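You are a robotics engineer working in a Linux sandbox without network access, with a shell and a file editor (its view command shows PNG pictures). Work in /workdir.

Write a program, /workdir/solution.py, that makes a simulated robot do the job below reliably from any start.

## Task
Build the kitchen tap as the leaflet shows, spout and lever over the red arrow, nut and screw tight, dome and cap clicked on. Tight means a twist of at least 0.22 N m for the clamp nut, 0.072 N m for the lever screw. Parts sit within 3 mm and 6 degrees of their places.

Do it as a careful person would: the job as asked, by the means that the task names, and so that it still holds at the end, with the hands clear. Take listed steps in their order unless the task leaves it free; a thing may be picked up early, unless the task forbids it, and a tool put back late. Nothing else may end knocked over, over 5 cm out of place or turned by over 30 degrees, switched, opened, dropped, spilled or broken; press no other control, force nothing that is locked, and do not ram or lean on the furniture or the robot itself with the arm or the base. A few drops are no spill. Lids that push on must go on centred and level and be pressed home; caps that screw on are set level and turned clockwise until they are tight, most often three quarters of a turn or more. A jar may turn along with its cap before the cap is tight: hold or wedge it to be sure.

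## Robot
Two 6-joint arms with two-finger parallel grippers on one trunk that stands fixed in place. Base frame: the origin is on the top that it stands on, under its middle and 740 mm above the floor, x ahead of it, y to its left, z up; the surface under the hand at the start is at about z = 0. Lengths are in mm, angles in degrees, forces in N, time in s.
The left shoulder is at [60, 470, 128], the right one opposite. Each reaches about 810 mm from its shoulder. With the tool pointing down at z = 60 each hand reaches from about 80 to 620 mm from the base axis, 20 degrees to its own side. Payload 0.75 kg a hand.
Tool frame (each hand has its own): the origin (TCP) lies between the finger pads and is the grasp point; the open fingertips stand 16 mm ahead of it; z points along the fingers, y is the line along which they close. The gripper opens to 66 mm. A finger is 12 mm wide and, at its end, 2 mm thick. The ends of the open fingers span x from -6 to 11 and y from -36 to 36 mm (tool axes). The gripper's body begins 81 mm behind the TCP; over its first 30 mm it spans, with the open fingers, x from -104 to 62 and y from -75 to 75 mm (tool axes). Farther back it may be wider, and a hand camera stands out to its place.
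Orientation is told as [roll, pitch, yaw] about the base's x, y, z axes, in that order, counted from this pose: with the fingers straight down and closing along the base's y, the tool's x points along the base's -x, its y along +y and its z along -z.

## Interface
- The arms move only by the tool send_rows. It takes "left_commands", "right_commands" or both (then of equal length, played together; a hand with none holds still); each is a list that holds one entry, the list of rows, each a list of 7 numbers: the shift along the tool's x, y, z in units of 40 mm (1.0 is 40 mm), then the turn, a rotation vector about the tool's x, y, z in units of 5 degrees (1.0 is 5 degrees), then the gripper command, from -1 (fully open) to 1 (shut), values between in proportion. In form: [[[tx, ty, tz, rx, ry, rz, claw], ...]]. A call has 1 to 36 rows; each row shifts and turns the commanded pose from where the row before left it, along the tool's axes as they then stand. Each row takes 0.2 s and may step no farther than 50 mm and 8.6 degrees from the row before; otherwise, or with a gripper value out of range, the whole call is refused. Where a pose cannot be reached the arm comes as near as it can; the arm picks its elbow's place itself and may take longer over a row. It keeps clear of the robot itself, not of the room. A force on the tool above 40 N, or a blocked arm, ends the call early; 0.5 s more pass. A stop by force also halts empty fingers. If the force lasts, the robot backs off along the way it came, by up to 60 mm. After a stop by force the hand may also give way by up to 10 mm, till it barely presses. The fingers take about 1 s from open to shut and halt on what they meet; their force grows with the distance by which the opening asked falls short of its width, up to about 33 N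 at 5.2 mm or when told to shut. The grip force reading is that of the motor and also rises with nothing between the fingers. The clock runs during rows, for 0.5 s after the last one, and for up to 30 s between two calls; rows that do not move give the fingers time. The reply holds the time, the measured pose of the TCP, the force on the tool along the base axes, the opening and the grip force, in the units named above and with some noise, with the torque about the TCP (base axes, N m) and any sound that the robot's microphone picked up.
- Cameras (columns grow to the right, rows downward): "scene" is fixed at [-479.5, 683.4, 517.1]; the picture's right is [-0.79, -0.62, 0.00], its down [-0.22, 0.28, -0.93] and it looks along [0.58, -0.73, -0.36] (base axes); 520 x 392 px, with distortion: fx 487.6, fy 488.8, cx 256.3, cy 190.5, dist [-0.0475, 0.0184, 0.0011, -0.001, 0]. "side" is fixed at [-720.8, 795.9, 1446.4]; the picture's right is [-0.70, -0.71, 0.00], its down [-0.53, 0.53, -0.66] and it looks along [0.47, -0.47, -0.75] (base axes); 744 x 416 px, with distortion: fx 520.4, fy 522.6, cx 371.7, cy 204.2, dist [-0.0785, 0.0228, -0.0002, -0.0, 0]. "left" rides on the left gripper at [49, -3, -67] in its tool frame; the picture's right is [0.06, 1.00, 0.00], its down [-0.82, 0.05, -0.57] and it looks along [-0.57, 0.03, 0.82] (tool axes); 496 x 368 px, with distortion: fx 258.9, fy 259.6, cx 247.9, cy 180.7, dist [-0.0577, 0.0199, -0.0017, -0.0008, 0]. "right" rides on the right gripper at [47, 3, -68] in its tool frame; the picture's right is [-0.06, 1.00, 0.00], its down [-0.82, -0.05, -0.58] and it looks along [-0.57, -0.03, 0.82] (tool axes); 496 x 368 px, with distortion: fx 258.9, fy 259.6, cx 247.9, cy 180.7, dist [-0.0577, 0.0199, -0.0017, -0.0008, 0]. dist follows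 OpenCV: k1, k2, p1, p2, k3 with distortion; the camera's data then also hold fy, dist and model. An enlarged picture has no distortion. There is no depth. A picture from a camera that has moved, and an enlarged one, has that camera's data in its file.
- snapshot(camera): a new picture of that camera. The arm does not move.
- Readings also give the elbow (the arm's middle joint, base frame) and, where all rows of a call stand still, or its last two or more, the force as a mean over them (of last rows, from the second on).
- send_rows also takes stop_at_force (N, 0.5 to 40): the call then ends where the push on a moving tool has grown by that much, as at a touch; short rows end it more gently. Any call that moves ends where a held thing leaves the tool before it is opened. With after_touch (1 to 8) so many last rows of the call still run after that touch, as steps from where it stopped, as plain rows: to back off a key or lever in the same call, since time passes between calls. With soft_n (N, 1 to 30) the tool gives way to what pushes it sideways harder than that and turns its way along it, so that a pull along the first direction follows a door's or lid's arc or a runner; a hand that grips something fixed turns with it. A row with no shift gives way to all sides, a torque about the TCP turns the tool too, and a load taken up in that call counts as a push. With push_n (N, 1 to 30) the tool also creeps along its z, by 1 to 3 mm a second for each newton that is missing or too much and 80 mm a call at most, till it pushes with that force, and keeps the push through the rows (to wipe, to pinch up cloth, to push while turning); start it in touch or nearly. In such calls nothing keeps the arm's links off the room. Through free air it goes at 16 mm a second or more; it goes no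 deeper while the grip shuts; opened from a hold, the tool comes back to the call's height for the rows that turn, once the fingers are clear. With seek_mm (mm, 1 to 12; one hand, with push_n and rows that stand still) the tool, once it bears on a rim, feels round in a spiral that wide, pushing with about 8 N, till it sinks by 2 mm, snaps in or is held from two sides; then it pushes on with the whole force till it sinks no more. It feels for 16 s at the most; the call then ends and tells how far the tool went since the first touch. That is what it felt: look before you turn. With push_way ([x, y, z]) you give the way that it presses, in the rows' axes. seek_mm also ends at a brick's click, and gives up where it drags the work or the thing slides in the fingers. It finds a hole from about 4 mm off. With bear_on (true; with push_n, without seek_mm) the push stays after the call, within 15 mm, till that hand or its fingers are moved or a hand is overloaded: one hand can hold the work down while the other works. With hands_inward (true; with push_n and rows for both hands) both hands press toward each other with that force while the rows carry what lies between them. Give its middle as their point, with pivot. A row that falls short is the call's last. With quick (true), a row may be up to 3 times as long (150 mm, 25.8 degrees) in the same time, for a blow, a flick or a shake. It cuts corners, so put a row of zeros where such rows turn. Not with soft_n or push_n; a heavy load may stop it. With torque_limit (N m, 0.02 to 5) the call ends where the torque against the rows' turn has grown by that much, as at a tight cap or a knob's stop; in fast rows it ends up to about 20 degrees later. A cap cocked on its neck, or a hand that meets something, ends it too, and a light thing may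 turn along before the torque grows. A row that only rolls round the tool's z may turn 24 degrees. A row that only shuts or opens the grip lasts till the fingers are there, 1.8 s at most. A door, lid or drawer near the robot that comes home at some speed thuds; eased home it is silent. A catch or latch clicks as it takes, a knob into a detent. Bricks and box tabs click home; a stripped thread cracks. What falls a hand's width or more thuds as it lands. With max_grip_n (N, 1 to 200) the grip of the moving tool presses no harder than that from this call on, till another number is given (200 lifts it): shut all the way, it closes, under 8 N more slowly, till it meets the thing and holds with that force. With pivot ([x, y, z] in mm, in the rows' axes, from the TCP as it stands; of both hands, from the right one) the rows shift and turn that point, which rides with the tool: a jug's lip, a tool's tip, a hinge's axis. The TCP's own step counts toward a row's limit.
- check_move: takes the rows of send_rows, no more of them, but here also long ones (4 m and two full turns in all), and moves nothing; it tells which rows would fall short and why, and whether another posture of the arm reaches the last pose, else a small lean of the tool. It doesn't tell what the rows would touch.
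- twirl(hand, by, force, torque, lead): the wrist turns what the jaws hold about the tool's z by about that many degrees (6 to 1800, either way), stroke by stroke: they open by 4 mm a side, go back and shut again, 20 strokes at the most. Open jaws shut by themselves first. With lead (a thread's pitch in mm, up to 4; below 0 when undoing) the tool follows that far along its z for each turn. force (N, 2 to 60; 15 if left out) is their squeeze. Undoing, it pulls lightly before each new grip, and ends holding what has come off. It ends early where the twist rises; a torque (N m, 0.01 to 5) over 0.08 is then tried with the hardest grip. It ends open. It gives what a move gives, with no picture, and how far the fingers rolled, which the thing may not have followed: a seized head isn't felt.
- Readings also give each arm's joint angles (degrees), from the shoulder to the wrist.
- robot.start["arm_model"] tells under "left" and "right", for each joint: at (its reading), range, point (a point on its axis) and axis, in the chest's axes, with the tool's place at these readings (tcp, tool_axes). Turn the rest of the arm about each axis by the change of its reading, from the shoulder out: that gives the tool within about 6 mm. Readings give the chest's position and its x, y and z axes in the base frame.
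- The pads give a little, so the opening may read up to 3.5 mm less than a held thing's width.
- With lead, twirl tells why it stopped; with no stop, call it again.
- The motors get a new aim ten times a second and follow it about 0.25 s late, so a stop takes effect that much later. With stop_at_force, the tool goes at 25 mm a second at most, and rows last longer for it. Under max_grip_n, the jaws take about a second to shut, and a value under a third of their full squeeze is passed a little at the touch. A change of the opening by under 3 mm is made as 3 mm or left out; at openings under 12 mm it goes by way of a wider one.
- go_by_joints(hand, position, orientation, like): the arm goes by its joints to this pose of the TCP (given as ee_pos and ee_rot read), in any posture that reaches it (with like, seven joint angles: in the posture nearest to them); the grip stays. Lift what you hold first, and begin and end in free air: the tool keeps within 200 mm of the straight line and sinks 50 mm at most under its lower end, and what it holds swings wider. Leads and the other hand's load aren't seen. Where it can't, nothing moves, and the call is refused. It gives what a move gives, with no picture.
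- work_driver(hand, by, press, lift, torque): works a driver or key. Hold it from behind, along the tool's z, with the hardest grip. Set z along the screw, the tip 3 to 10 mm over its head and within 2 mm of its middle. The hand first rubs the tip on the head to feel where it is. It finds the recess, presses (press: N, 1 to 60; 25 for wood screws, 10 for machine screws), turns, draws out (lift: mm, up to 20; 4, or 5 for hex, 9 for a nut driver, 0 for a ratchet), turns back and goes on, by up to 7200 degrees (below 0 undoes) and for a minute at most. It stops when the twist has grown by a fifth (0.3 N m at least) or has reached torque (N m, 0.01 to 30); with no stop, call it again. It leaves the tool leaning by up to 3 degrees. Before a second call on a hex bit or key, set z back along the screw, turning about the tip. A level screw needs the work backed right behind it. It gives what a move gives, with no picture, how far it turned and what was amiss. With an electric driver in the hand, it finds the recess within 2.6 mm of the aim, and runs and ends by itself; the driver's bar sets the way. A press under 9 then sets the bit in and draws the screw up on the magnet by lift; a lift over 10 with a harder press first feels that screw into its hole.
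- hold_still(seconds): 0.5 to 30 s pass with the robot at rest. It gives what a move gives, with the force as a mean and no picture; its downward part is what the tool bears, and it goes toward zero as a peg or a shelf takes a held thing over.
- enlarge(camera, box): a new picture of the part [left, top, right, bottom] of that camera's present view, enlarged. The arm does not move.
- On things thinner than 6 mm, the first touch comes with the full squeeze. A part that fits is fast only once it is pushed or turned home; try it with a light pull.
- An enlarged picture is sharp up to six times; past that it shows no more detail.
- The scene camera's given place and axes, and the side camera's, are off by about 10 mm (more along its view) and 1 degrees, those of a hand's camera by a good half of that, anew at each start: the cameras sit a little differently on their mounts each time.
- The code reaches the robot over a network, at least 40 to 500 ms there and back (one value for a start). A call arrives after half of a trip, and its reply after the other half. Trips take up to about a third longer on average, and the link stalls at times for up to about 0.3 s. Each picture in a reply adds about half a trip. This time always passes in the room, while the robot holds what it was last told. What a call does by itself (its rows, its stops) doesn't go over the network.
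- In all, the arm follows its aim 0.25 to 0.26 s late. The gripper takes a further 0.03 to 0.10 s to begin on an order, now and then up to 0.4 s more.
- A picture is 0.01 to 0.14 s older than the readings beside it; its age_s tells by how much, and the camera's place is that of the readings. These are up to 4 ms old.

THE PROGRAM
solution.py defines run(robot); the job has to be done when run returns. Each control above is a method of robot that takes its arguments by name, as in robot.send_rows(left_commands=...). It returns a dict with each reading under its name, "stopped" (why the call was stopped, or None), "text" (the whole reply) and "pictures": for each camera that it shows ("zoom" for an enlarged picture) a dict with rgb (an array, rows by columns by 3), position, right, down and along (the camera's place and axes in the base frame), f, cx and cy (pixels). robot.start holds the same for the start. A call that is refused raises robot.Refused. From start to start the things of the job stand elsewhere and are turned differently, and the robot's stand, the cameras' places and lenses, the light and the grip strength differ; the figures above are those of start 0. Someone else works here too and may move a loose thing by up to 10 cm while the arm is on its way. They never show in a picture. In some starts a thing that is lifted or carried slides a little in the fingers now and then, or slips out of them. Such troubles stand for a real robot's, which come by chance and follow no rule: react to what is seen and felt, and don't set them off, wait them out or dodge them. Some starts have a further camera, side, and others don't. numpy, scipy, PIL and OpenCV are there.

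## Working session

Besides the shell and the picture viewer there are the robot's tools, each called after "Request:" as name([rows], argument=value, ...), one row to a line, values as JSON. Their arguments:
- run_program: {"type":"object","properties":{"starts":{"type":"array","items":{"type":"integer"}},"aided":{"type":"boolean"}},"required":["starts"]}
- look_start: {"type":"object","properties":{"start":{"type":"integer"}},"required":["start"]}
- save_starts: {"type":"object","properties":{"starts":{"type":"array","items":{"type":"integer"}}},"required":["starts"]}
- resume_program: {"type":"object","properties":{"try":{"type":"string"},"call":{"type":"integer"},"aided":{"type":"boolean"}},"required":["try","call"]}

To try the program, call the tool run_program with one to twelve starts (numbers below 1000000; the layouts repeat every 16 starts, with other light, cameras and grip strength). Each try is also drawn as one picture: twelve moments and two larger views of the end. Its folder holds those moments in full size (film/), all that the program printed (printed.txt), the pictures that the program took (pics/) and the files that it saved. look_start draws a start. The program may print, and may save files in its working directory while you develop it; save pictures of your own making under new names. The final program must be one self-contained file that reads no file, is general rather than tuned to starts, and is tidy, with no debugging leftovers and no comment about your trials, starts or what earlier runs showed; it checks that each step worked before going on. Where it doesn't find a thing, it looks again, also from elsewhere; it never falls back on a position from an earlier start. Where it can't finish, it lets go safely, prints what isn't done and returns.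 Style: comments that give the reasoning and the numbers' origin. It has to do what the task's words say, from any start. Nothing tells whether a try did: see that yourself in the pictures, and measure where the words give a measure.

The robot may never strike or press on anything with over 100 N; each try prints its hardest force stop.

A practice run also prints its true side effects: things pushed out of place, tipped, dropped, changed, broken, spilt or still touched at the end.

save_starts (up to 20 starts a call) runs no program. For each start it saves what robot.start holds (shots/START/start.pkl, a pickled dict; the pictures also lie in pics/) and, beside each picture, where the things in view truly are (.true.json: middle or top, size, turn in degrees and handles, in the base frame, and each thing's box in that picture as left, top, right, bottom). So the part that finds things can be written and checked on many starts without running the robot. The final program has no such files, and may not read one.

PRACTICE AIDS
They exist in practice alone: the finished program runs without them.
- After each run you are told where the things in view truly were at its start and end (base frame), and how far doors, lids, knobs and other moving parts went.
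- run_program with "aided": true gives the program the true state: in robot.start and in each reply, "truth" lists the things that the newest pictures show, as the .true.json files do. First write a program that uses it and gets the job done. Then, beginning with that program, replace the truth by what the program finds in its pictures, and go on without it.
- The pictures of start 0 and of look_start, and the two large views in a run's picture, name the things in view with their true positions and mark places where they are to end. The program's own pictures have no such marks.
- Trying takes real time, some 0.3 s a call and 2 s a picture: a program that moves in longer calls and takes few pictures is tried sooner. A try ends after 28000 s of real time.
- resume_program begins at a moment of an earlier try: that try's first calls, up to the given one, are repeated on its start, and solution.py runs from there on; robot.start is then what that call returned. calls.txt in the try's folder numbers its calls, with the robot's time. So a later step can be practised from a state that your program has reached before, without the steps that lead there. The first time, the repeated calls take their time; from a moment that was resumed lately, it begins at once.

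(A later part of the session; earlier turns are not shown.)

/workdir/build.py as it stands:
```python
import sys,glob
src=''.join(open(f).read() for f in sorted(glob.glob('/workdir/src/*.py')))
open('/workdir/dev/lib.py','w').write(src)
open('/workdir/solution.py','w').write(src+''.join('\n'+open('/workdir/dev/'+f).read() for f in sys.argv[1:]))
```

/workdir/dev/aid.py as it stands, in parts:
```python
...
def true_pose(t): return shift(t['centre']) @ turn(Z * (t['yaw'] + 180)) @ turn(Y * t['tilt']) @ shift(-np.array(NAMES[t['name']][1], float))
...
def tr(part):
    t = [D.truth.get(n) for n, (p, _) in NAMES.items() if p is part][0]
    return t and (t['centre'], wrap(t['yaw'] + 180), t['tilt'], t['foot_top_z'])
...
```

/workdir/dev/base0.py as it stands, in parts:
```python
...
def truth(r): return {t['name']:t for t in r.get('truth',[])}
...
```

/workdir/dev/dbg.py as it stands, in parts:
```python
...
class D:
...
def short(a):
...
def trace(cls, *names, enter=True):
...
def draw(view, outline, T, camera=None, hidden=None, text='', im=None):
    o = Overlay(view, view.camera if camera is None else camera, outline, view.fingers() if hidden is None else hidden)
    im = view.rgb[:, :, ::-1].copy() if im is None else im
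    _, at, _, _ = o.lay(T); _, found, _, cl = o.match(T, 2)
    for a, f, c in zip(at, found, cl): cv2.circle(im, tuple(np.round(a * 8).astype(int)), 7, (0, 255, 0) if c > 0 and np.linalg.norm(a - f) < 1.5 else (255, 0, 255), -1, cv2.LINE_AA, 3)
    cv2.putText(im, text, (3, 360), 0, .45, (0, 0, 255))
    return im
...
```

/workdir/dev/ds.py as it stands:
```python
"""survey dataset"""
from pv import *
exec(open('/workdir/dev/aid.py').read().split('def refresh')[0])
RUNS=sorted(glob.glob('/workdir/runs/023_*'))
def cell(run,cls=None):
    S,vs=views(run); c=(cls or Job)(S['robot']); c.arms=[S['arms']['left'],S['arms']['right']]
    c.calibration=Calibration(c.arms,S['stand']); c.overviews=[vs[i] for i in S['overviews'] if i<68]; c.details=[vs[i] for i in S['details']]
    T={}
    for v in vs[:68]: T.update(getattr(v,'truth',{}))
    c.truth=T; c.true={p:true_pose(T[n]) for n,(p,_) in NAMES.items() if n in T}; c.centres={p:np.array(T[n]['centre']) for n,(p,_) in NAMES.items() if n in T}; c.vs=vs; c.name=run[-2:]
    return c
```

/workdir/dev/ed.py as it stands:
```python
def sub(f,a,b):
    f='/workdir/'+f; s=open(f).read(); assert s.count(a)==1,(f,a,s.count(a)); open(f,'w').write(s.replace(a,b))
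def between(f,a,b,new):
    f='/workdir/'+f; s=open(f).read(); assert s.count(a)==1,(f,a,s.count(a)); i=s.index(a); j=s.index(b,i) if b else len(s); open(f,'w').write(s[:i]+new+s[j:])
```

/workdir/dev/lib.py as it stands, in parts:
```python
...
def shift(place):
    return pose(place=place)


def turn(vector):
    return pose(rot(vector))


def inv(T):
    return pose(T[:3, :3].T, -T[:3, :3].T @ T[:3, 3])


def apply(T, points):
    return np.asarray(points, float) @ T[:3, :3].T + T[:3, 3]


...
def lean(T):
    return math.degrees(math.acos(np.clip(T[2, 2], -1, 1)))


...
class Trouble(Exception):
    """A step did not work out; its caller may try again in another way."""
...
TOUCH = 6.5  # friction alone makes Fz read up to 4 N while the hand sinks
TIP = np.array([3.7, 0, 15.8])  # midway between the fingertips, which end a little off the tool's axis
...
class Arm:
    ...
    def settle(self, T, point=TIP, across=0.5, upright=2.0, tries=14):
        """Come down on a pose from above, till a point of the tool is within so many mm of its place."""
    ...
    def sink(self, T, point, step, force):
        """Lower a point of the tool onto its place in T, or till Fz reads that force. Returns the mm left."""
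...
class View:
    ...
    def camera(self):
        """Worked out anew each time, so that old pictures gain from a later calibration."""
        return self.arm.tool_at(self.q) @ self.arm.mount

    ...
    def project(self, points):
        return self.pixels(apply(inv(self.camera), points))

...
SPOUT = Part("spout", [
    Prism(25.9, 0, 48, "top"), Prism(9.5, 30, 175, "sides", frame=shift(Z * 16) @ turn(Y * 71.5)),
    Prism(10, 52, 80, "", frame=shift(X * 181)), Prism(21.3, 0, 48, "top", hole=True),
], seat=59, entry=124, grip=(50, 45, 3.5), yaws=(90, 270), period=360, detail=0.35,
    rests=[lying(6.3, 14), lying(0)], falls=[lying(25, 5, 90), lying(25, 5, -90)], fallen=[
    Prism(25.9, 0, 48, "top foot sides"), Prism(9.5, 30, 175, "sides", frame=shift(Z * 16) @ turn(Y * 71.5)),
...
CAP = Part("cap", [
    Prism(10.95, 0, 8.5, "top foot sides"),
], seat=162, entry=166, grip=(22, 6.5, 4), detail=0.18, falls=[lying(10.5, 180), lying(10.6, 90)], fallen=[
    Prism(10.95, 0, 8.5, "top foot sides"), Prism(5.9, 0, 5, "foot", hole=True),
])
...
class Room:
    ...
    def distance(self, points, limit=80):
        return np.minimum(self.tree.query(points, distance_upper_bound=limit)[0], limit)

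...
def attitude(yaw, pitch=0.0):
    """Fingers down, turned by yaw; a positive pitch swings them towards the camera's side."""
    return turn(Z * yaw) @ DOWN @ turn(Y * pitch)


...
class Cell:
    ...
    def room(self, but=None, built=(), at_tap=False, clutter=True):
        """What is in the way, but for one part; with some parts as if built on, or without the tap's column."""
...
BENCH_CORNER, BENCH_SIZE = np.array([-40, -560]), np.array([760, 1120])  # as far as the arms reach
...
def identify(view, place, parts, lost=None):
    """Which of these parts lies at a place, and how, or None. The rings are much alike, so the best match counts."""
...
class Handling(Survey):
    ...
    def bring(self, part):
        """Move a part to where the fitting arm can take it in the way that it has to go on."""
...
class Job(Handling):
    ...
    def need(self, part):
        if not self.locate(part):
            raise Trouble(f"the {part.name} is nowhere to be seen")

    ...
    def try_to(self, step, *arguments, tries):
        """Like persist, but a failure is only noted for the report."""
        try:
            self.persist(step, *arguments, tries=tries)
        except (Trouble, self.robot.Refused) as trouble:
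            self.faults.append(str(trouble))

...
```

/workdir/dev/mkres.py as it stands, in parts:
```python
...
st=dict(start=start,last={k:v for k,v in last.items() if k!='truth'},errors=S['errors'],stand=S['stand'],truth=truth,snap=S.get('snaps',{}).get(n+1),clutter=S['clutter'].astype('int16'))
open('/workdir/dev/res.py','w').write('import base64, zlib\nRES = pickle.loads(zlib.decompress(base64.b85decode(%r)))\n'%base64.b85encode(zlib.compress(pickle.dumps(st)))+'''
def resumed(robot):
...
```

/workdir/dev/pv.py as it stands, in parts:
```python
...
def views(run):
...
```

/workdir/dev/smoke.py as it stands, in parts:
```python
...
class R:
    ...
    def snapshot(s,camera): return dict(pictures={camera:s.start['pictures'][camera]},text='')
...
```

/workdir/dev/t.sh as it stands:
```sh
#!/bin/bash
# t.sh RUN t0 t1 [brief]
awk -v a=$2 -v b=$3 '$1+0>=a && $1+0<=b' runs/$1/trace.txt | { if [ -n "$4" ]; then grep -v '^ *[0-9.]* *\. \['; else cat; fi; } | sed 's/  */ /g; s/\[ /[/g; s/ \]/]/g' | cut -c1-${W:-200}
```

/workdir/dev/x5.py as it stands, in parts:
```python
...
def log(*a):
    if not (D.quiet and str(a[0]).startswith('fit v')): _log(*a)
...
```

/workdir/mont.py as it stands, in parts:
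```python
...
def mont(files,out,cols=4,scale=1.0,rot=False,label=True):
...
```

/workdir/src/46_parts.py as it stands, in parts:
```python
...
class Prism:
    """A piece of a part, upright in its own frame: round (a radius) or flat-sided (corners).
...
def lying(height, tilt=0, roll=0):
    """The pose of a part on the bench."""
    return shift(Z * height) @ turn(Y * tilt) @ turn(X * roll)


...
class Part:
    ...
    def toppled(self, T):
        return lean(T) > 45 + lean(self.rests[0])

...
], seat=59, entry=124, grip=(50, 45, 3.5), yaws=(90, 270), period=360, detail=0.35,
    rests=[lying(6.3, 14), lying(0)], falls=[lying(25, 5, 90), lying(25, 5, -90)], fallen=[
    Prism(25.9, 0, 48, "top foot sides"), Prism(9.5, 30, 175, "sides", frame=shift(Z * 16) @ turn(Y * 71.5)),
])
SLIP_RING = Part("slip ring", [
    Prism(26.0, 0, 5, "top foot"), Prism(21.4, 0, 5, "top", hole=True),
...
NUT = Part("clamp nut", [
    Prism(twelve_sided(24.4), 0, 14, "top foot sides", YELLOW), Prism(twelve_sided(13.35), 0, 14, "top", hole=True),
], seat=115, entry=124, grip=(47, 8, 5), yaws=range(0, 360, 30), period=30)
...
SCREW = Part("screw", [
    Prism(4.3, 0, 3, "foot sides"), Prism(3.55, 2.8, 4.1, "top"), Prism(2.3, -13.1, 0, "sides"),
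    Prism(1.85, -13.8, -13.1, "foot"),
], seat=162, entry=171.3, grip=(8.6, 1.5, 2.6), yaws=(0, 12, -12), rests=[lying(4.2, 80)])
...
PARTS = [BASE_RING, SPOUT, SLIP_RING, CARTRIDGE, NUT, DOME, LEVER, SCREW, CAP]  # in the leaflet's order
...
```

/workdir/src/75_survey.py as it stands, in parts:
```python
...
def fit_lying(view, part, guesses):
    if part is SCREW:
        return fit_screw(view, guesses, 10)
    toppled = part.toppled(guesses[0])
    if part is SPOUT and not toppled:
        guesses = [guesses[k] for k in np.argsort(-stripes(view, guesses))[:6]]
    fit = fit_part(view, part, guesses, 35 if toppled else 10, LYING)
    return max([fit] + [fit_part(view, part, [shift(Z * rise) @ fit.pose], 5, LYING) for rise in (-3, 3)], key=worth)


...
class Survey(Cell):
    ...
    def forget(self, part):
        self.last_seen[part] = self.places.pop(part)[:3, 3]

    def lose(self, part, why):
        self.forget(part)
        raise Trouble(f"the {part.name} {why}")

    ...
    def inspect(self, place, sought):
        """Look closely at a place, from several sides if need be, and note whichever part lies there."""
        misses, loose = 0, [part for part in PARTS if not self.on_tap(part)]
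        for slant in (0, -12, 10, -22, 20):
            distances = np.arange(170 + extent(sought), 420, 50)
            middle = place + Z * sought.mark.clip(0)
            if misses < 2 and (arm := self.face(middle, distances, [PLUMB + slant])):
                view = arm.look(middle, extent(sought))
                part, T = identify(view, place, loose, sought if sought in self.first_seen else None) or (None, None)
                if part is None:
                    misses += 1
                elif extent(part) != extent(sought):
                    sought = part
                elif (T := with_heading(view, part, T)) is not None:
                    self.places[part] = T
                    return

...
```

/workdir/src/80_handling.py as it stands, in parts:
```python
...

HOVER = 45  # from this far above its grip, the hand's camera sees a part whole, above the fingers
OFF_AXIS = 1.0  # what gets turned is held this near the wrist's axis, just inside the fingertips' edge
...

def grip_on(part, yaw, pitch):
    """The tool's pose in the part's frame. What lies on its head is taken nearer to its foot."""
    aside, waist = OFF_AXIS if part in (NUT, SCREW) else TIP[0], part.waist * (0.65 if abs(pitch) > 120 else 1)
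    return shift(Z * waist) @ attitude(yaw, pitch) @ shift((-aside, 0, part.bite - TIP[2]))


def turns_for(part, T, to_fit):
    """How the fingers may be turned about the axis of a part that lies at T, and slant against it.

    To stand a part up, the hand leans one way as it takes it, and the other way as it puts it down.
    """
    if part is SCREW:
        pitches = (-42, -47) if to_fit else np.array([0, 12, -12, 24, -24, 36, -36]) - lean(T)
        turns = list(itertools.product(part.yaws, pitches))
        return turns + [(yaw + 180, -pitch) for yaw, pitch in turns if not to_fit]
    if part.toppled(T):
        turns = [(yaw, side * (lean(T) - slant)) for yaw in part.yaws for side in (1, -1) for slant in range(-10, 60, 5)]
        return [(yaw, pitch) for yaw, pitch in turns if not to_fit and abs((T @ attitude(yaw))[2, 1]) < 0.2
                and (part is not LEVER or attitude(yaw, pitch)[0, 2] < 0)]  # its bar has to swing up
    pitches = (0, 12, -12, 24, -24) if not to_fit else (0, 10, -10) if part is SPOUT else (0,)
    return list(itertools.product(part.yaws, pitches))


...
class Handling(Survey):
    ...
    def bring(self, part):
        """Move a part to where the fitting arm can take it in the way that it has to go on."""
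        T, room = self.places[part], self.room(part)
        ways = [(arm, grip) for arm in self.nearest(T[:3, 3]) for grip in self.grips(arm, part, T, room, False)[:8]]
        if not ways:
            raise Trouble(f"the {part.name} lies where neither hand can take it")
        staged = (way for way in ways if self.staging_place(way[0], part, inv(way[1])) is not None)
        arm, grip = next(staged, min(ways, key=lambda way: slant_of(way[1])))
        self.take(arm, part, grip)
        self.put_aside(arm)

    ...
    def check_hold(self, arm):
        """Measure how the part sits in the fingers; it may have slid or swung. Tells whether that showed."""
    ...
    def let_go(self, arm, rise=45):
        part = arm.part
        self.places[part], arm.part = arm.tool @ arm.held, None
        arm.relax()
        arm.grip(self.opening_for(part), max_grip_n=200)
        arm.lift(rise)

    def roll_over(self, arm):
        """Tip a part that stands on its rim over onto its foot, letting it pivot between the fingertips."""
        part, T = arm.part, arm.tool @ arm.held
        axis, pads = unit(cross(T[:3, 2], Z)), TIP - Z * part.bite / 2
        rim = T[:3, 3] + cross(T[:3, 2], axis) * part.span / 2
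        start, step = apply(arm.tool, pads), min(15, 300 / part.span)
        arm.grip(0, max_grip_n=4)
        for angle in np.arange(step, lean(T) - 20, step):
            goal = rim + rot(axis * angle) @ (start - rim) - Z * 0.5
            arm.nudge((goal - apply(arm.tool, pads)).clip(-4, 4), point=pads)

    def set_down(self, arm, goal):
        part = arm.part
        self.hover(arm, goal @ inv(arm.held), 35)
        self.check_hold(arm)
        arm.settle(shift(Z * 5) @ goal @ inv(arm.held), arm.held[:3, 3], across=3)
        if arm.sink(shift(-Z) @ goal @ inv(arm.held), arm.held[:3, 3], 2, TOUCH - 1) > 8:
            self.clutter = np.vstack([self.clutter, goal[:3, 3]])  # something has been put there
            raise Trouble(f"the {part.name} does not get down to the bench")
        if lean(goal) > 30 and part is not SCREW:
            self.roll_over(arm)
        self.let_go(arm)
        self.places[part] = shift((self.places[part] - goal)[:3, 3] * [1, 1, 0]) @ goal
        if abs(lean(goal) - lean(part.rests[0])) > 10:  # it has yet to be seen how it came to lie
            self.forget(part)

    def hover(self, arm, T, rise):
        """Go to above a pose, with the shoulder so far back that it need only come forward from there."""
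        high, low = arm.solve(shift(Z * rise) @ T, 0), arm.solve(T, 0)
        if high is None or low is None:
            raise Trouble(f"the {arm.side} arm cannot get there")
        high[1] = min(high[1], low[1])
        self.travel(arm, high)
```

```bash
cd /workdir && export OMP_NUM_THREADS=1 && cat dev/mkres.py && python3 - <<'E'
import sys; sys.path.insert(0,'/workdir/dev')
from ed import *
f='src/80_handling.py'
between(f,'def grip_on','def turns_for','''def grip_on(part, yaw, pitch):
    """The tool's pose in the part's frame."""
    aside, waist = OFF_AXIS if part in (NUT, SCREW) else TIP[0], part.waist
    if abs(pitch) > 30 and part is not SCREW:  # the corner of a slanted fingertip reaches farther
        waist += 3 if abs(pitch) < 120 else -3
    return shift(Z * waist) @ attitude(yaw, pitch) @ shift((-aside, 0, part.bite - TIP[2]))


''')
sub(f,'''            raise Trouble(f"the {part.name} lies where neither hand can take it")''','''            self.lose(part, "lies where neither hand can take it")''')
sub(f,'- Z * 0.5\n            arm.nudge','- Z * 3\n            arm.nudge')
between(f,'    def set_down','    def hover','''    def set_down(self, arm, goal):
        part = arm.part
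        self.hover(arm, goal @ inv(arm.held), 35)
        doubt = 5 if self.check_hold(arm) else 20
        arm.settle(shift(Z * doubt) @ goal @ inv(arm.held), arm.held[:3, 3], across=3)
        if arm.sink(shift(-Z) @ goal @ inv(arm.held), arm.held[:3, 3], 2, TOUCH - 1) > doubt + 3:
            self.clutter = np.vstack([self.clutter, goal[:3, 3]])  # something has been put there
            raise Trouble(f"the {part.name} does not get down to the bench")
        if lean(goal) > 30 and part is not SCREW and ROLL:
            self.roll_over(arm)
        self.let_go(arm)
        self.places[part] = shift((self.places[part] - goal)[:3, 3] * [1, 1, 0]) @ goal
        if min(abs(lean(goal) - angle) for angle in (lean(part.rests[0]), 90)) > 10:  # it has yet to be seen how it settled
            self.forget(part)

''')
sub(f,'HOVER = 45 ','ROLL = False\nHOVER = 45 ')
f='src/75_survey.py'
sub(f,'35 if toppled else 10','0.8 * part.span if toppled else 10')
sub(f,'''                if part is None:
''','''                if part is None or part.toppled(T) and self.room(part, clutter=False).distance(T[:3, 3]) < 10:
''')
f='src/46_parts.py'
sub(f,'falls=[lying(25, 5, 90), lying(25, 5, -90)], fallen=[','falls=[lying(25, 5, 90), lying(25, 5, -90), lying(52, -11, 180)], fallen=[')
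sub(f,'''    Prism(25.9, 0, 48, "top foot sides"), Prism(9.5, 30, 175, "sides", frame=shift(Z * 16) @ turn(Y * 71.5)),
''','''    Prism(25.9, 0, 48, "top foot sides"), Prism(9.5, 30, 175, "sides", frame=shift(Z * 16) @ turn(Y * 71.5)),
    Prism(21.3, 0, 48, "foot", hole=True),
''')
E
export W=190; f() { dev/t.sh $1 $2 $3 b | grep 'BEST\|take(' | grep 'spout Fit\|take' | sed 's/mark.*true/true/; s/BEST //; s/Fit(//; s/\[(.*//; s/\.0\([],)]\)/\1/g' | cut -c1-100 | head -$4; echo; }; f 027_start10 1057 1397 9; f 027_start2 765 1503 9; f 027_start13 2033 2500 5;  f 027_start9 1642 1700 3; f 027_start7 590 650 4
```

```text
"""mkres.py RUN CALL -> dev/res.py: state to resume from"""
import sys,pickle,base64,zlib
run='/workdir/runs/'+sys.argv[1]; n=int(sys.argv[2])
L=pickle.load(open(run+'/log.pkl','rb')); S=pickle.load(open(run+'/state.pkl','rb'))
start={k:v for k,v in L[0][2].items() if k!='truth'}; truth={}
for _,_,r in L[:n+1]:
    for t in r.get('truth',[]): truth[t['name']]=t
last=[r for _,_,r in L[:n+1] if 'left_ee_pos' in r][-1]
st=dict(start=start,last={k:v for k,v in last.items() if k!='truth'},errors=S['errors'],stand=S['stand'],truth=truth,snap=S.get('snaps',{}).get(n+1),clutter=S['clutter'].astype('int16'))
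open('/workdir/dev/res.py','w').write('import base64, zlib\nRES = pickle.loads(zlib.decompress(base64.b85decode(%r)))\n'%base64.b85encode(zlib.compress(pickle.dumps(st)))+'''
def resumed(robot):
    robot.start = RES['start']; D.L[0] = ('start', {}, copy.deepcopy(RES['start']))
    for n, p in robot.start['pictures'].items(): p['rgb'] = np.zeros((392, 520, 3) if n == 'scene' else (368, 496, 3), np.uint8)
    c = Job(robot); D.truth = RES['truth'] | D.truth; c.calibration = Calibration(c.arms, RES['stand']); c.clutter = RES['clutter'].astype(float)
    for a in c.arms: a.set_errors(RES['errors'][a.side]); a.read(RES['last']); a.aim = a.q.copy(); a.opening = a.width
    s = RES['snap']; by = {p.name: p for p in PARTS}
    if s:
        for a in c.arms: a.aim, a.opening, p, a.held = s[a.side]; a.part = by.get(p)
        c.places = {by[n]: T for n, T in s['places'].items()}; c.done = [by[n] for n in s['done']]
    else:
        aided_survey(c)
        for a in c.arms: a.resync()
    return c
''')
print(L[n][0],L[n][2].get('clock'),bool(st['snap']))
1065.3 v340 spout [292.2 196.2 21.] h-106.6 l90.1 s0.56 n77) true ([231, 133, 19], -104, 90, [-14, 5
1078.2 v341 spout [295.1 202.8 19.8] h76.0 l90.1 s0.61 n77) true ([231, 133, 19], -104, 90, [-14, 53
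1342.7 v495 spout [293.9 201.3 19.6] h-105.7 l90.1 s0.65 n90) true ([231, 133, 19], -104, 90, [-14, 
1342.7 take(left,spout,[0. 11.3 51.1] h-90.0 l134.9) #849
1353.7 v496 spout [296.1 202.9 25.8] h-104.0 l89.7 s0.91 n121) true ([231, 133, 19], -104, 90, [-14,

 771.1 v203 spout [389.1 289.2 20.9] h133.8 l89.6 s0.48 n78) true ([289, 218, 19], -135, 90, [-14, 5
 781.8 v204 spout [384.5 257.2 21.4] h-137.5 l89.6 s0.45 n66) true ([289, 218, 19], -135, 90, [-14, 
 907.0 v253 spout [491.2 -338.9 -3.] h87.6 l0.1 s0.15 n22) true ([289, 218, 19], -135, 90, [-14, 53]
1063.6 v358 spout [521.3 -174.6 25.1] h81.5 l89.9 s0.15 n25) true ([289, 218, 19], -135, 90, [-14, 5
1121.6 v368 spout [348.9 284.9 20.3] h-136.0 l90.0 s0.43 n59) true ([289, 218, 19], -135, 90, [-14, 
1129.8 v369 spout [384. 251.6 21.] h-135.2 l90.1 s0.56 n71) true ([289, 218, 19], -135, 90, [-14, 53
1138.0 v370 spout [385.6 440.2 21.9] h0.7 l90.8 s0.36 n59) true ([289, 218, 19], -135, 90, [-14, 53]
1146.8 v371 spout [386.3 440. 28.2] h-179.3 l90.6 s0.44 n66) true ([289, 218, 19], -135, 90, [-14, 5
1258.8 v422 spout [480.8 -314.7 28.1] h110.7 l90.1 s0.15 n21) true ([289, 218, 19], -135, 90, [-14, 

2097.9 v283 spout [262.3 232.2 21.] h53.5 l90.0 s0.49 n68) true ([356, 275, 25], 30, 164, [-40, 90])
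2373.2 v437 spout [462.8 9.3 22.9] h83.3 l88.7 s0.57 n94) true ([356, 275, 25], 30, 164, [-40, 90]) 
2381.2 v438 spout [514.2 27.6 21.5] h171.5 l90.2 s0.40 n61) true ([356, 275, 25], 30, 164, [-40, 90]
2422.2 v442 spout [316.8 320.6 25.3] h-145.2 l90.8 s0.50 n74) true ([356, 275, 25], 30, 164, [-40, 9
2456.7 v446 spout [289.6 232.2 3.7] h170.8 l12.9 s0.95 n58) true ([356, 275, 25], 30, 164, [-40, 90]

1655.7 v675 spout [309.3 148. 10.] h50.2 l28.1 s0.77 n78) true ([388, 226, 26], 56, 154, [-38, 89]) 
1662.8 v676 spout [318.2 174.4 4.2] h-86.3 l15.2 s0.73 n108) true ([388, 226, 26], 56, 154, [-38, 89

 594.7 v161 spout [325.4 172.2 7.5] h102.9 l14.1 s0.08 n11) true ([284, 233, 24], 81, 169, [-38, 87]
 605.5 v167 spout [267.9 138.7 10.4] h81.9 l13.4 s0.87 n117) true ([285, 233, 24], 81, 169, [-38, 87
 605.5 take(left,spout,[-0. -3.7 57.3] h90.0 l180) #386
 612.4 v168 spout [268.8 139.1 6.9] h86.2 l13.2 s0.39 n52) true ([285, 233, 24], 81, 169, [-38, 87])
```

```bash
cd /workdir && export OMP_NUM_THREADS=1 && python3 build.py && cat > dev/t21.py <<'E'
from ds import *
import lib
fl=lib.fit_lying; F=[]
def f(view,part,g): r=fl(view,part,g); F.append((part,r)); return r
lib.fit_lying=f; ims=[]
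for run,i,at in (('027_start13',283,(285,234)),('027_start9',676,(341,157)),('027_start7',167,(272,151)),('027_start10',340,(292,180)),('027_start2',368,(345,270)),('027_start2',369,(360,262)),('026_start10',163,None),('026_start12',166,None)):
    S,vs=views('/workdir/runs/'+run); v=vs[i]
    if at is None: at=true_pose(v.truth['tap spout'])[:2,3]
    F.clear(); r=identify(v,np.r_[at,0.],[SPOUT],SPOUT); print(run,' '.join(f'{lean(g.pose):.0f}:{g.share:.2f}/{g.count}' for _,g in F)+f' => {r and round(lean(r[1]))}')
    g=max([g for _,g in F[1:]],key=worth) if len(ims)>2 else F[-1][1]; ims.append(draw(v,SPOUT.fallen.outline,g.pose))
mont(ims[:6],'v/a.png',3,0.9)
E
python3 dev/t21.py
```

```text
027_start13 0:0.67/97 90:0.49/68 90:0.41/86 170:0.65/121 => 170
027_start9 0:0.54/73 89:0.33/66 90:0.49/68 169:0.67/97 => 169
027_start7 13:0.85/115 90:0.43/55 90:0.35/46 171:0.87/163 => 171
027_start10 0:0.20/30 90:0.44/58 90:0.44/61 169:0.38/77 => None
027_start2 0:0.24/32 90:0.49/65 90:0.39/55 169:0.36/72 => None
027_start2 14:0.36/48 90:0.69/88 91:0.43/87 169:0.42/81 => 90
026_start10 14:0.97/144 89:0.48/66 90:0.36/59 169:0.95/110 => 14
026_start12 14:0.94/139 90:0.44/62 90:0.37/52 169:0.99/106 => 14
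```

View /workdir/v/a.png

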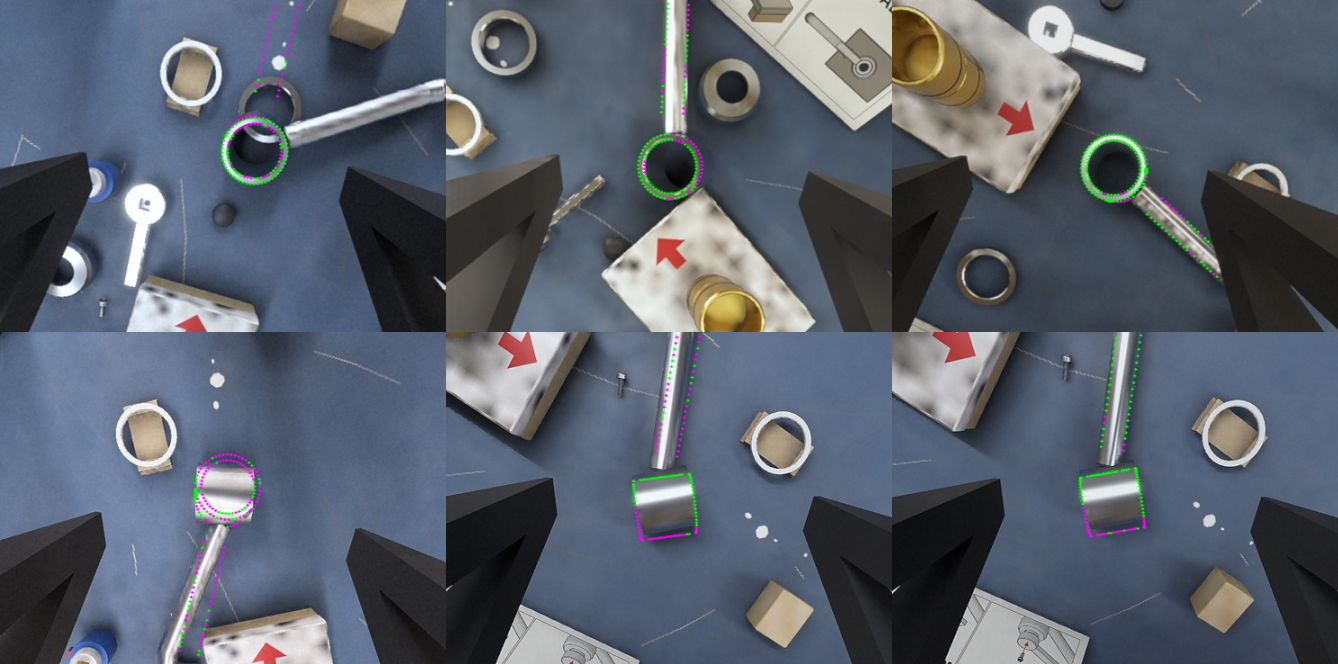

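```bash
cd /workdir && export OMP_NUM_THREADS=1 && python3 - <<'E'
import sys; sys.path.insert(0,'/workdir/dev')
from ed import *
f='src/46_parts.py'
sub(f,', lying(52, -11, 180)]',']')
sub(f,'''    Prism(21.3, 0, 48, "foot", hole=True),
''','')
E
cat > dev/x9.py <<'E'
trace(Job, 'roll_over', 'any_place')
def main(robot):
    global ROLL
    c = resumed(robot); c.bench_top = np.ones(BENCH_SIZE // 5, bool); c.bench_top[115:] = False
    part = [p for p in PARTS if p not in c.places][0]; c.first_seen = {p: np.eye(4) for p in PARTS}; c.last_seen[part] = np.array(tr(part)[0])
    def once():
        c.need(part)
        if part.toppled(c.places[part]): c.bring(part)
    for ROLL in (False, False, True, True, True):
        c.try_to(once, tries=2)
        robot.snapshot(camera='scene'); D.views.append(dict(side='scene', clock=D.clock))
        log('RIGHTED', part.name, ROLL, tr(part), short(c.places.get(part)))
        if tr(part)[2] < 20: break
E
python3 dev/mkres.py 027_start13 339 && python3 build.py dbg.py aid.py tr.py x5.py res.py x9.py; sed -n '338,341p' runs/027_start13/calls.txt | cut -c1-100
```

```text
send_rows 655.0 True
338 650.4 s snapshot
339 655.0 s send_rows
340 656.0 s go_by_joints
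341 659.9 s send_rows
```

Request:
resume_program(try="027_start13", call=339, aided=true)

```text
start 13: the program ran to its end; ended at 980 s after 167 calls; force stops 0; side effects: none; picture: runs/028_start13/film.png
truly, at the start (base frame, mm): base ring middle [297.0, 250.0, 5.0], turned 124.0 degrees; tap spout middle [400.0, 134.0, 28.0], turned 97.0 degrees; slip ring middle [215.0, 270.0, 15.0], turned -90.0 degrees; tap cartridge middle [483.0, -234.0, 33.0], turned 167.0 degrees; tap lever middle [298.0, -121.0, 9.0], turned 133.0 degrees; clamp nut middle [513.0, -104.0, 7.0], turned -47.0 degrees; dome cover middle [168.0, -186.0, 12.0], turned 150.0 degrees; lever screw middle [190.0, 36.0, 3.0], turned -28.0 degrees; lever cap middle [224.0, -369.0, 5.0], turned -132.0 degrees; cross screwdriver middle [409.0, -235.0, 106.0], turned 92.0 degrees; leaflet middle [580.0, 179.0, 133.0], turned -97.0 degrees
truly, at the end (base frame, mm): base ring middle [297.0, 250.0, 5.0], turned 124.0 degrees; tap spout middle [400.0, 134.0, 28.0], turned 97.0 degrees; slip ring middle [215.0, 270.0, 15.0], turned -90.0 degrees; tap cartridge middle [483.0, -234.0, 33.0], turned 167.0 degrees; tap lever middle [90.0, -72.0, 9.0], turned 29.0 degrees; clamp nut middle [513.0, -104.0, 7.0], turned -47.0 degrees; dome cover middle [148.0, 69.0, 12.0], turned -43.0 degrees; lever screw middle [190.0, 36.0, 3.0], turned -29.0 degrees; lever cap middle [278.0, 159.0, 5.0], turned -169.0 degrees; cross screwdriver middle [409.0, -235.0, 106.0], turned 92.0 degrees; leaflet middle [580.0, 179.0, 133.0], turned -97.0 degrees
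```

```bash
cd /workdir && export W=130; grep -E 'RIGHTED|!! (relook|take|set)|any_place ->|hold ch' runs/028_start13/trace.txt | sed 's/  */ /g; s/hold change.*true//' | cut -c1-120; T=$(grep 'roll_over(' runs/028_start13/trace.txt | head -1 | awk '{print $1}'); dev/t.sh 028_start13 $T $(python3 -c "print($T+12)") | cut -c1-110
```

```text
 692.0  ([53.0, -143.0, 38.0], -30.0, 179, [28.0, 48.0])
 692.0 any_place -> [140. -60. 18.5] h-78.0 l88.9
 710.5  ([133.0, -54.0, 98.0], -107.0, 89, [46.0, 151.0])
 730.8 RIGHTED lever False ([91.0, -58.0, 9.0], -164.0, 178, [-2.0, 19.0]) [140.8 -58.3 18.5] h-78.0 l88.9
 744.0 !! relook the lever has turned
 744.0 !! take the lever has turned
 756.4 !! relook the lever is not where it was
 756.4 !! take the lever is not where it was
 756.4 RIGHTED lever False ([91.0, -58.0, 9.0], -164.0, 178, [-2.0, 19.0]) None
 808.1  ([92.0, -64.0, 36.0], -164.0, 179, [26.0, 46.0])
 808.1 any_place -> [120. -90. 18.3] h77.1 l82.3
 821.0  ([113.0, -72.0, 97.0], 79.0, 84, [43.0, 152.0])
 849.7 RIGHTED lever True ([108.0, -52.0, 9.0], 86.0, 178, [-2.0, 19.0]) [135.8 -91.3 18.3] h77.1 l82.3
 860.0 !! relook the lever is not where it was
 860.0 !! take the lever is not where it was
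 895.4  ([108.0, -54.0, 40.0], 87.0, 178, [29.0, 51.0])
 895.4 any_place -> [140. -60. 18.5] h-148.5 l89.1
 919.3  ([119.0, -61.0, 95.0], -148.0, 89, [41.0, 149.0])
 950.8 RIGHTED lever True ([90.0, -72.0, 9.0], -151.0, 178, [-2.0, 19.0]) [149.5 -77.1 18.5] h-148.5 l89.1
 965.5 !! relook the lever has turned
 965.5 !! take the lever has turned
 979.0 !! relook the lever is not where it was
 979.0 !! take the lever is not where it was
 979.0 RIGHTED lever True ([90.0, -72.0, 9.0], -151.0, 178, [-2.0, 19.0]) None
 836.4 . [0. 0.4 -2.] [0. -0.1 -0.] got [-0.3 -0.2 -1.9] at [119.5 -91.2 17.6] F [-1. -3. 1.] M [-0.05 0.1 0.0
 836.4 sink 17.3 n 11 miss [0.5 1.2 -0.3] [0.3 -0.3 -0.] F [-1. -3. 1.]
 836.4 roll_over(right) #92
 837.9 grip [0.] 4 w 36.7 F [0. -1. 1.] tip [107. -90.8 17.6]
 839.0 . [2.1 -0.5 -1.8] [0. 0. 0.] got [0. 0. -0.2] at [111.2 -90.8 15.8] F [-2. -5. 4.] M [-0.04 -0.04 0.] w
 840.0 . [4. -0.5 -1.3] [0. 0. 0.] got [1.4 -0.4 -1.7] at [112.5 -91.2 14.1] F [-5. -6. 5.] M [0.01 -0.11 -0.1
 841.0 . [4. -0.1 0.4] [0. 0. 0.] got [4.7 0.3 -0.2] at [117.3 -90.9 13.9] F [-4. -4. 3.] M [0.06 -0.12 -0.14]
 842.1 . [3.7 -0.3 0.2] [0. 0. 0.] got [3. -0.7 -0.2] at [120.3 -91.6 13.6] F [-5. -5. 3.] M [0.06 -0.1 -0.11]
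 843.1 . [3.2 0.3 -0.3] [0. 0. 0.] got [3.6 1. 0.] at [123.9 -90.6 13.6] F [-4. -5. 3.] M [0.06 -0.1 -0.09] w 
 844.1 . [2. -0.6 -1.4] [0. 0. 0.] got [1.6 -0.2 -0.1] at [125.5 -90.8 13.5] F [-6. -5. 5.] M [0.07 -0.06 -0.1
 845.1 . [2.5 -0.4 -2.7] [0. 0. 0.] got [1.7 -0.6 -2.1] at [127.1 -91.4 11.5] F [-5. -3. 5.] M [0.01 0.03 -0.0
 845.1 let_go(right) #100
 847.9 grip [53.] 200 w 52.5 F [0. -0. 2.] tip [123.2 -91.9 12.7]
```

```bash
cd /workdir && export OMP_NUM_THREADS=1 && python3 dev/mkres.py 027_start13 217 && python3 build.py dbg.py aid.py tr.py x5.py res.py x9.py
```

```text
send_rows 429.4 True
```

Request:
resume_program(try="027_start13", call=217, aided=true)

```text
start 13: the program ran to its end; ended at 764 s after 201 calls; force stops 0; side effects: none; picture: runs/029_start13/film.png
truly, at the start (base frame, mm): base ring middle [297.0, 250.0, 5.0], turned 124.0 degrees; tap spout middle [400.0, 134.0, 28.0], turned 97.0 degrees; slip ring middle [215.0, 270.0, 15.0], turned -90.0 degrees; tap cartridge middle [483.0, -234.0, 33.0], turned 167.0 degrees; tap lever middle [298.0, -121.0, 9.0], turned 133.0 degrees; clamp nut middle [513.0, -104.0, 7.0], turned -47.0 degrees; dome cover middle [168.0, -186.0, 12.0], turned 150.0 degrees; lever screw middle [190.0, 36.0, 3.0], turned -28.0 degrees; lever cap middle [224.0, -369.0, 5.0], turned -132.0 degrees; cross screwdriver middle [409.0, -235.0, 106.0], turned 92.0 degrees; leaflet middle [580.0, 179.0, 133.0], turned -97.0 degrees
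truly, at the end (base frame, mm): base ring middle [297.0, 250.0, 5.0], turned 124.0 degrees; tap spout middle [400.0, 134.0, 28.0], turned 97.0 degrees; slip ring middle [215.0, 270.0, 15.0], turned -90.0 degrees; tap cartridge middle [483.0, -234.0, 33.0], turned 167.0 degrees; tap lever middle [298.0, -121.0, 9.0], turned 133.0 degrees; clamp nut middle [513.0, -104.0, 7.0], turned -47.0 degrees; dome cover middle [149.0, 80.0, 12.0], turned -180.0 degrees; lever screw middle [190.0, 36.0, 3.0], turned -29.0 degrees; lever cap middle [278.0, 159.0, 5.0], turned -169.0 degrees; cross screwdriver middle [409.0, -235.0, 106.0], turned 92.0 degrees; leaflet middle [580.0, 179.0, 133.0], turned -97.0 degrees
```

```bash
cd /workdir && export OMP_NUM_THREADS=1 && python3 dev/mkres.py 027_start12 161 && python3 build.py dbg.py aid.py tr.py x5.py res.py x9.py
```

```text
send_rows 291.5 True
```

Request:
resume_program(try="027_start12", call=161, aided=true)

```text
start 12: the program ran to its end; ended at 443 s after 93 calls; force stops 0; side effects: none; picture: runs/030_start12/film.png
truly, at the start (base frame, mm): base ring middle [155.0, 192.0, 5.0], turned 0.0 degrees; tap spout middle [340.0, 263.0, 43.0], turned -90.0 degrees; slip ring middle [215.0, 270.0, 15.0], turned -90.0 degrees; tap cartridge middle [426.0, 117.0, 33.0], turned 22.0 degrees; tap lever middle [397.0, -16.0, 7.0], turned 29.0 degrees; clamp nut middle [366.0, -356.0, 7.0], turned -152.0 degrees; dome cover middle [217.0, -118.0, 12.0], turned 3.0 degrees; lever screw middle [195.0, -7.0, 3.0], turned 70.0 degrees; lever cap middle [345.0, -255.0, 5.0], turned -147.0 degrees; cross screwdriver middle [409.0, -234.0, 106.0], turned 92.0 degrees; leaflet middle [596.0,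 130.0, 133.0], turned -83.0 degrees
truly, at the end (base frame, mm): base ring middle [155.0, 192.0, 5.0], turned 0.0 degrees; tap spout middle [340.0, 263.0, 43.0], turned -90.0 degrees; slip ring middle [215.0, 270.0, 15.0], turned -90.0 degrees; tap cartridge middle [426.0, 117.0, 33.0], turned 22.0 degrees; tap lever middle [397.0, -16.0, 7.0], turned 29.0 degrees; clamp nut middle [366.0, -356.0, 7.0], turned -152.0 degrees; dome cover middle [217.0, -118.0, 12.0], turned 3.0 degrees; lever cap middle [150.0, 60.0, 5.0], turned -86.0 degrees; cross screwdriver middle [409.0, -234.0, 106.0], turned 92.0 degrees; leaflet middle [596.0, 130.0, 133.0], turned -83.0 degrees
```

```bash
cd /workdir && for r in runs/029_* runs/030_*; do echo $r; grep -E 'RIGHTED|!! (relook|take|set)|any_place ->|hold ch' $r/trace.txt | sed 's/  */ /g; s/hold change.*true//' | cut -c1-120; done
```

```text
runs/029_start13
 467.3  ([159.0, 59.0, 41.0], 73.0, 179, [28.0, 54.0])
 467.3 any_place -> [150. 100. 27.6] h-164.7 l81.3
 480.9  ([149.0, 111.0, 79.0], -2.0, 84, [47.0, 110.0])
 501.9 RIGHTED dome False ([161.0, 160.0, 12.0], 6.0, 180, [0.0, 25.0]) [150.3 99.4 27.6] h-164.7 l81.3
 512.3 !! relook the dome is not where it was
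 512.3 !! take the dome is not where it was
 554.0  ([161.0, 164.0, 43.0], 6.0, 179, [31.0, 56.0])
 554.0 any_place -> [150. 100. 27.1] h-138.8 l76.2
 570.2  ([149.0, 113.0, 79.0], 24.0, 80, [43.0, 116.0])
 592.4 RIGHTED dome False ([145.0, 155.0, 12.0], -17.0, 180, [0.0, 25.0]) None
 628.4  ([142.0, 158.0, 44.0], -17.0, 180, [31.0, 57.0])
 628.4 any_place -> [150. 100. 27.2] h158.7 l77.0
 642.2  ([150.0, 114.0, 77.0], -10.0, 80, [37.0, 117.0])
 674.9 RIGHTED dome True ([146.0, 147.0, 12.0], 62.0, 180, [0.0, 25.0]) None
 714.0  ([146.0, 152.0, 41.0], 62.0, 179, [28.0, 54.0])
 714.0 any_place -> [150. 100. 27.1] h-138.3 l76.1
 731.0  ([149.0, 112.0, 77.0], 1.0, 79, [43.0, 111.0])
 763.6 RIGHTED dome True ([149.0, 80.0, 12.0], 0.0, 0, [0.0, 25.0]) None
runs/030_start12
 331.9  ([147.0, 32.0, 34.0], 68.0, 179, [28.0, 39.0])
 331.9 any_place -> [150. 50. 12.2] h159.4 l99.4
 351.2  ([152.0, 53.0, 64.0], -7.0, 102, [48.0, 80.0])
 368.1 RIGHTED cap False ([152.0, 54.0, 11.0], -15.0, 90, [-4.0, 26.0]) [150.6 50.6 12.2] h159.4 l99.4
 380.4 !! relook the cap is not where it was
 380.4 !! take the cap is not where it was
 415.8  ([152.0, 56.0, 43.0], -14.0, 90, [27.0, 58.0])
 426.1  ([150.0, 58.0, 51.0], 94.0, 178, [45.0, 57.0])
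 442.7 RIGHTED cap False ([150.0, 60.0, 5.0], 94.0, 180, [0.0, 11.0]) [150. 60.3 0. ] h-30.0 l0.0
 442.7 RIGHTED cap True ([150.0, 60.0, 5.0], 94.0, 180, [0.0, 11.0]) [150. 60.3 0. ] h-30.0 l0.0
 442.7 RIGHTED cap True ([150.0, 60.0, 5.0], 94.0, 180, [0.0, 11.0]) [150. 60.3 0. ] h-30.0 l0.0
 442.7 RIGHTED cap True ([150.0, 60.0, 5.0], 94.0, 180, [0.0, 11.0]) [150. 60.3 0. ] h-30.0 l0.0
```

```bash
cd /workdir && export OMP_NUM_THREADS=1 && grep BEST runs/030_start12/trace.txt | sed 's/  */ /g' | cut -c1-75; cat dev/pv.py | head -40; cat > dev/t22.py <<'E'
from ds import *
ims=[]
for run,idx in (('030_start12',[8,14,15]),('027_start12',[110,111,131,132,159,160,166])):
    S,vs=views('/workdir/runs/'+run)
    for i in idx:
        v=vs[i]
        if not getattr(v,'fits',None) and not S['views'][i].get('fits'): continue
        n,T,s,c=S['views'][i]['fits'][-1]; im=draw(v,(CAP.fallen if CAP.toppled(T) else CAP).outline,T)
        x,y=v.project(apply(T,Z*5)).astype(int); r=int(20*v.f/np.linalg.norm(T[:3,3]-v.camera[:3,3])); im=cv2.copyMakeBorder(im,r,r,r,r,0)[y:y+2*r,x:x+2*r]
        im=cv2.resize((255*(im/255)**.6).astype(np.uint8),(240,240)); cv2.putText(im,f'{i} {s:.2f}',(3,20),0,.6,(0,0,255)); ims.append(im)
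mont(ims,'v/a.png',5,1)
E
python3 dev/t22.py
```

```text
 298.7 BEST v5 cap Fit([149.8 28.2 14. ] h-175.7 l179.5 s1.00 n65) mark [14
 313.6 BEST v6 cap Fit([149.2 29.1 10. ] h178.7 l179.6 s0.83 n45) mark [149
 380.4 BEST v8 cap Fit([150.7 50.3 10.5] h159.4 l99.1 s0.39 n22) mark [152.
 393.1 BEST v14 cap Fit([152.6 57.1 10. ] h-104.7 l88.9 s0.87 n71) mark [15
 404.4 BEST v15 cap Fit([152.7 56.6 10.1] h-104.8 l89.9 s0.89 n51) mark [15
"""pv.py cols scale RUN idx[r].. RUN idx.. -> v/a.png: pictures by view index, with their fits drawn"""
from ol import *
def views(run):
    S=pickle.load(open(run+'/state.pkl','rb')); L=pickle.load(open(run+'/log.pkl','rb'))
    for c,p in L[0][2]['pictures'].items(): p['rgb']=cv2.imread(f'{run}/pics/000_{c}.png')[:,:,::-1]
    rb=Dummy(); rb.start=L[0][2]; arms={s:Arm(rb,s) for s in('left','right')}
    for s,a in arms.items(): a.set_errors(S['errors'][s])
    files=sorted([f for f in glob.glob(run+'/pics/*.png') if not os.path.basename(f).startswith('000')],key=lambda f:int(os.path.basename(f).split('_')[0])); out=[]
    for d,f in zip(S['views'],files):
        v=View.__new__(View); v.__dict__.update(d); v.rgb=np.ascontiguousarray(cv2.imread(f)[:,:,::-1]); v.arm=arms.get(d['side']); v.part=BYNAME.get(d.get('part')); v.size=np.array(v.rgb.shape[1::-1]); v.index=len(out); v.file=f; out.append(v)
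    S['arms']=arms; S['robot']=rb
    return S,out
BYNAME={p.name:p for p in PARTS}
if __name__=='__main__':
    ims=[]
    if os.path.exists('v/a.png'): os.remove('v/a.png')
    for i in sys.argv[3:]:
        if '_' in i: S,vs=views('runs/'+i); run=i; continue
        v=vs[int(i.rstrip('r'))]; im=v.rgb[:,:,::-1].copy()
        for n,T,s,c in ([] if i.endswith('r') else sorted(getattr(v,'fits',[]),key=lambda f:-f[2]*f[3])[:1]):
            if n in BYNAME: draw(v,BYNAME[n].outline,T,hidden=v.fingers(BYNAME[n]),im=im)
        cv2.putText(im,f'{run[9:]}:{v.index} t{v.clock:.0f}',(3,14),0,.5,(0,0,255)); ims.append(cv2.resize(im,(496,368)))
    mont(ims,'v/a.png',int(sys.argv[1]),float(sys.argv[2]))[ WARN:0@0.397] global loadsave.cpp:275 findDecoder imread_('/workdir/runs/030_start12/pics/000_scene.png'): can't open/read file: check file path/integrity
Traceback (most recent call last):
  File "/workdir/dev/t22.py", line 4, in <module>
    S,vs=views('/workdir/runs/'+run)
         ~~~~~^^^^^^^^^^^^^^^^^^^^^^
  File "/workdir/dev/pv.py", line 5, in views
    for c,p in L[0][2]['pictures'].items(): p['rgb']=cv2.imread(f'{run}/pics/000_{c}.png')[:,:,::-1]
                                                     ~~~~~~~~~~~~~~~~~~~~~~~~~~~~~~~~~~~~~^^^^^^^^^^
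TypeError: 'NoneType' object is not subscriptable
```

View /workdir/v/a.png

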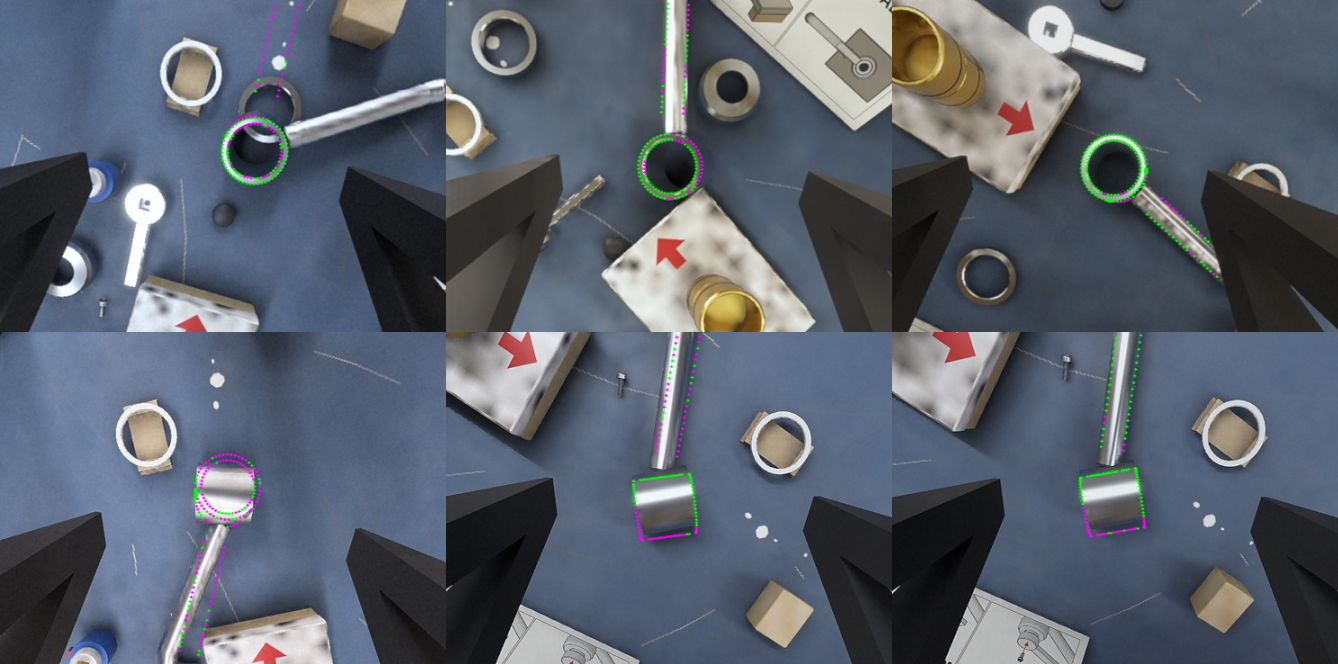

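```bash
cd /workdir && export OMP_NUM_THREADS=1 && sed -i "s/(('030_start12',\[8,14,15\]),('027_start12',\[110,111,131,132,159,160,166\]))/(('027_start12',[103,110,111,131,159,160,166]),('027_start2',[122,123]))/" dev/t22.py && python3 dev/t22.py
```

```text
(no output)
```

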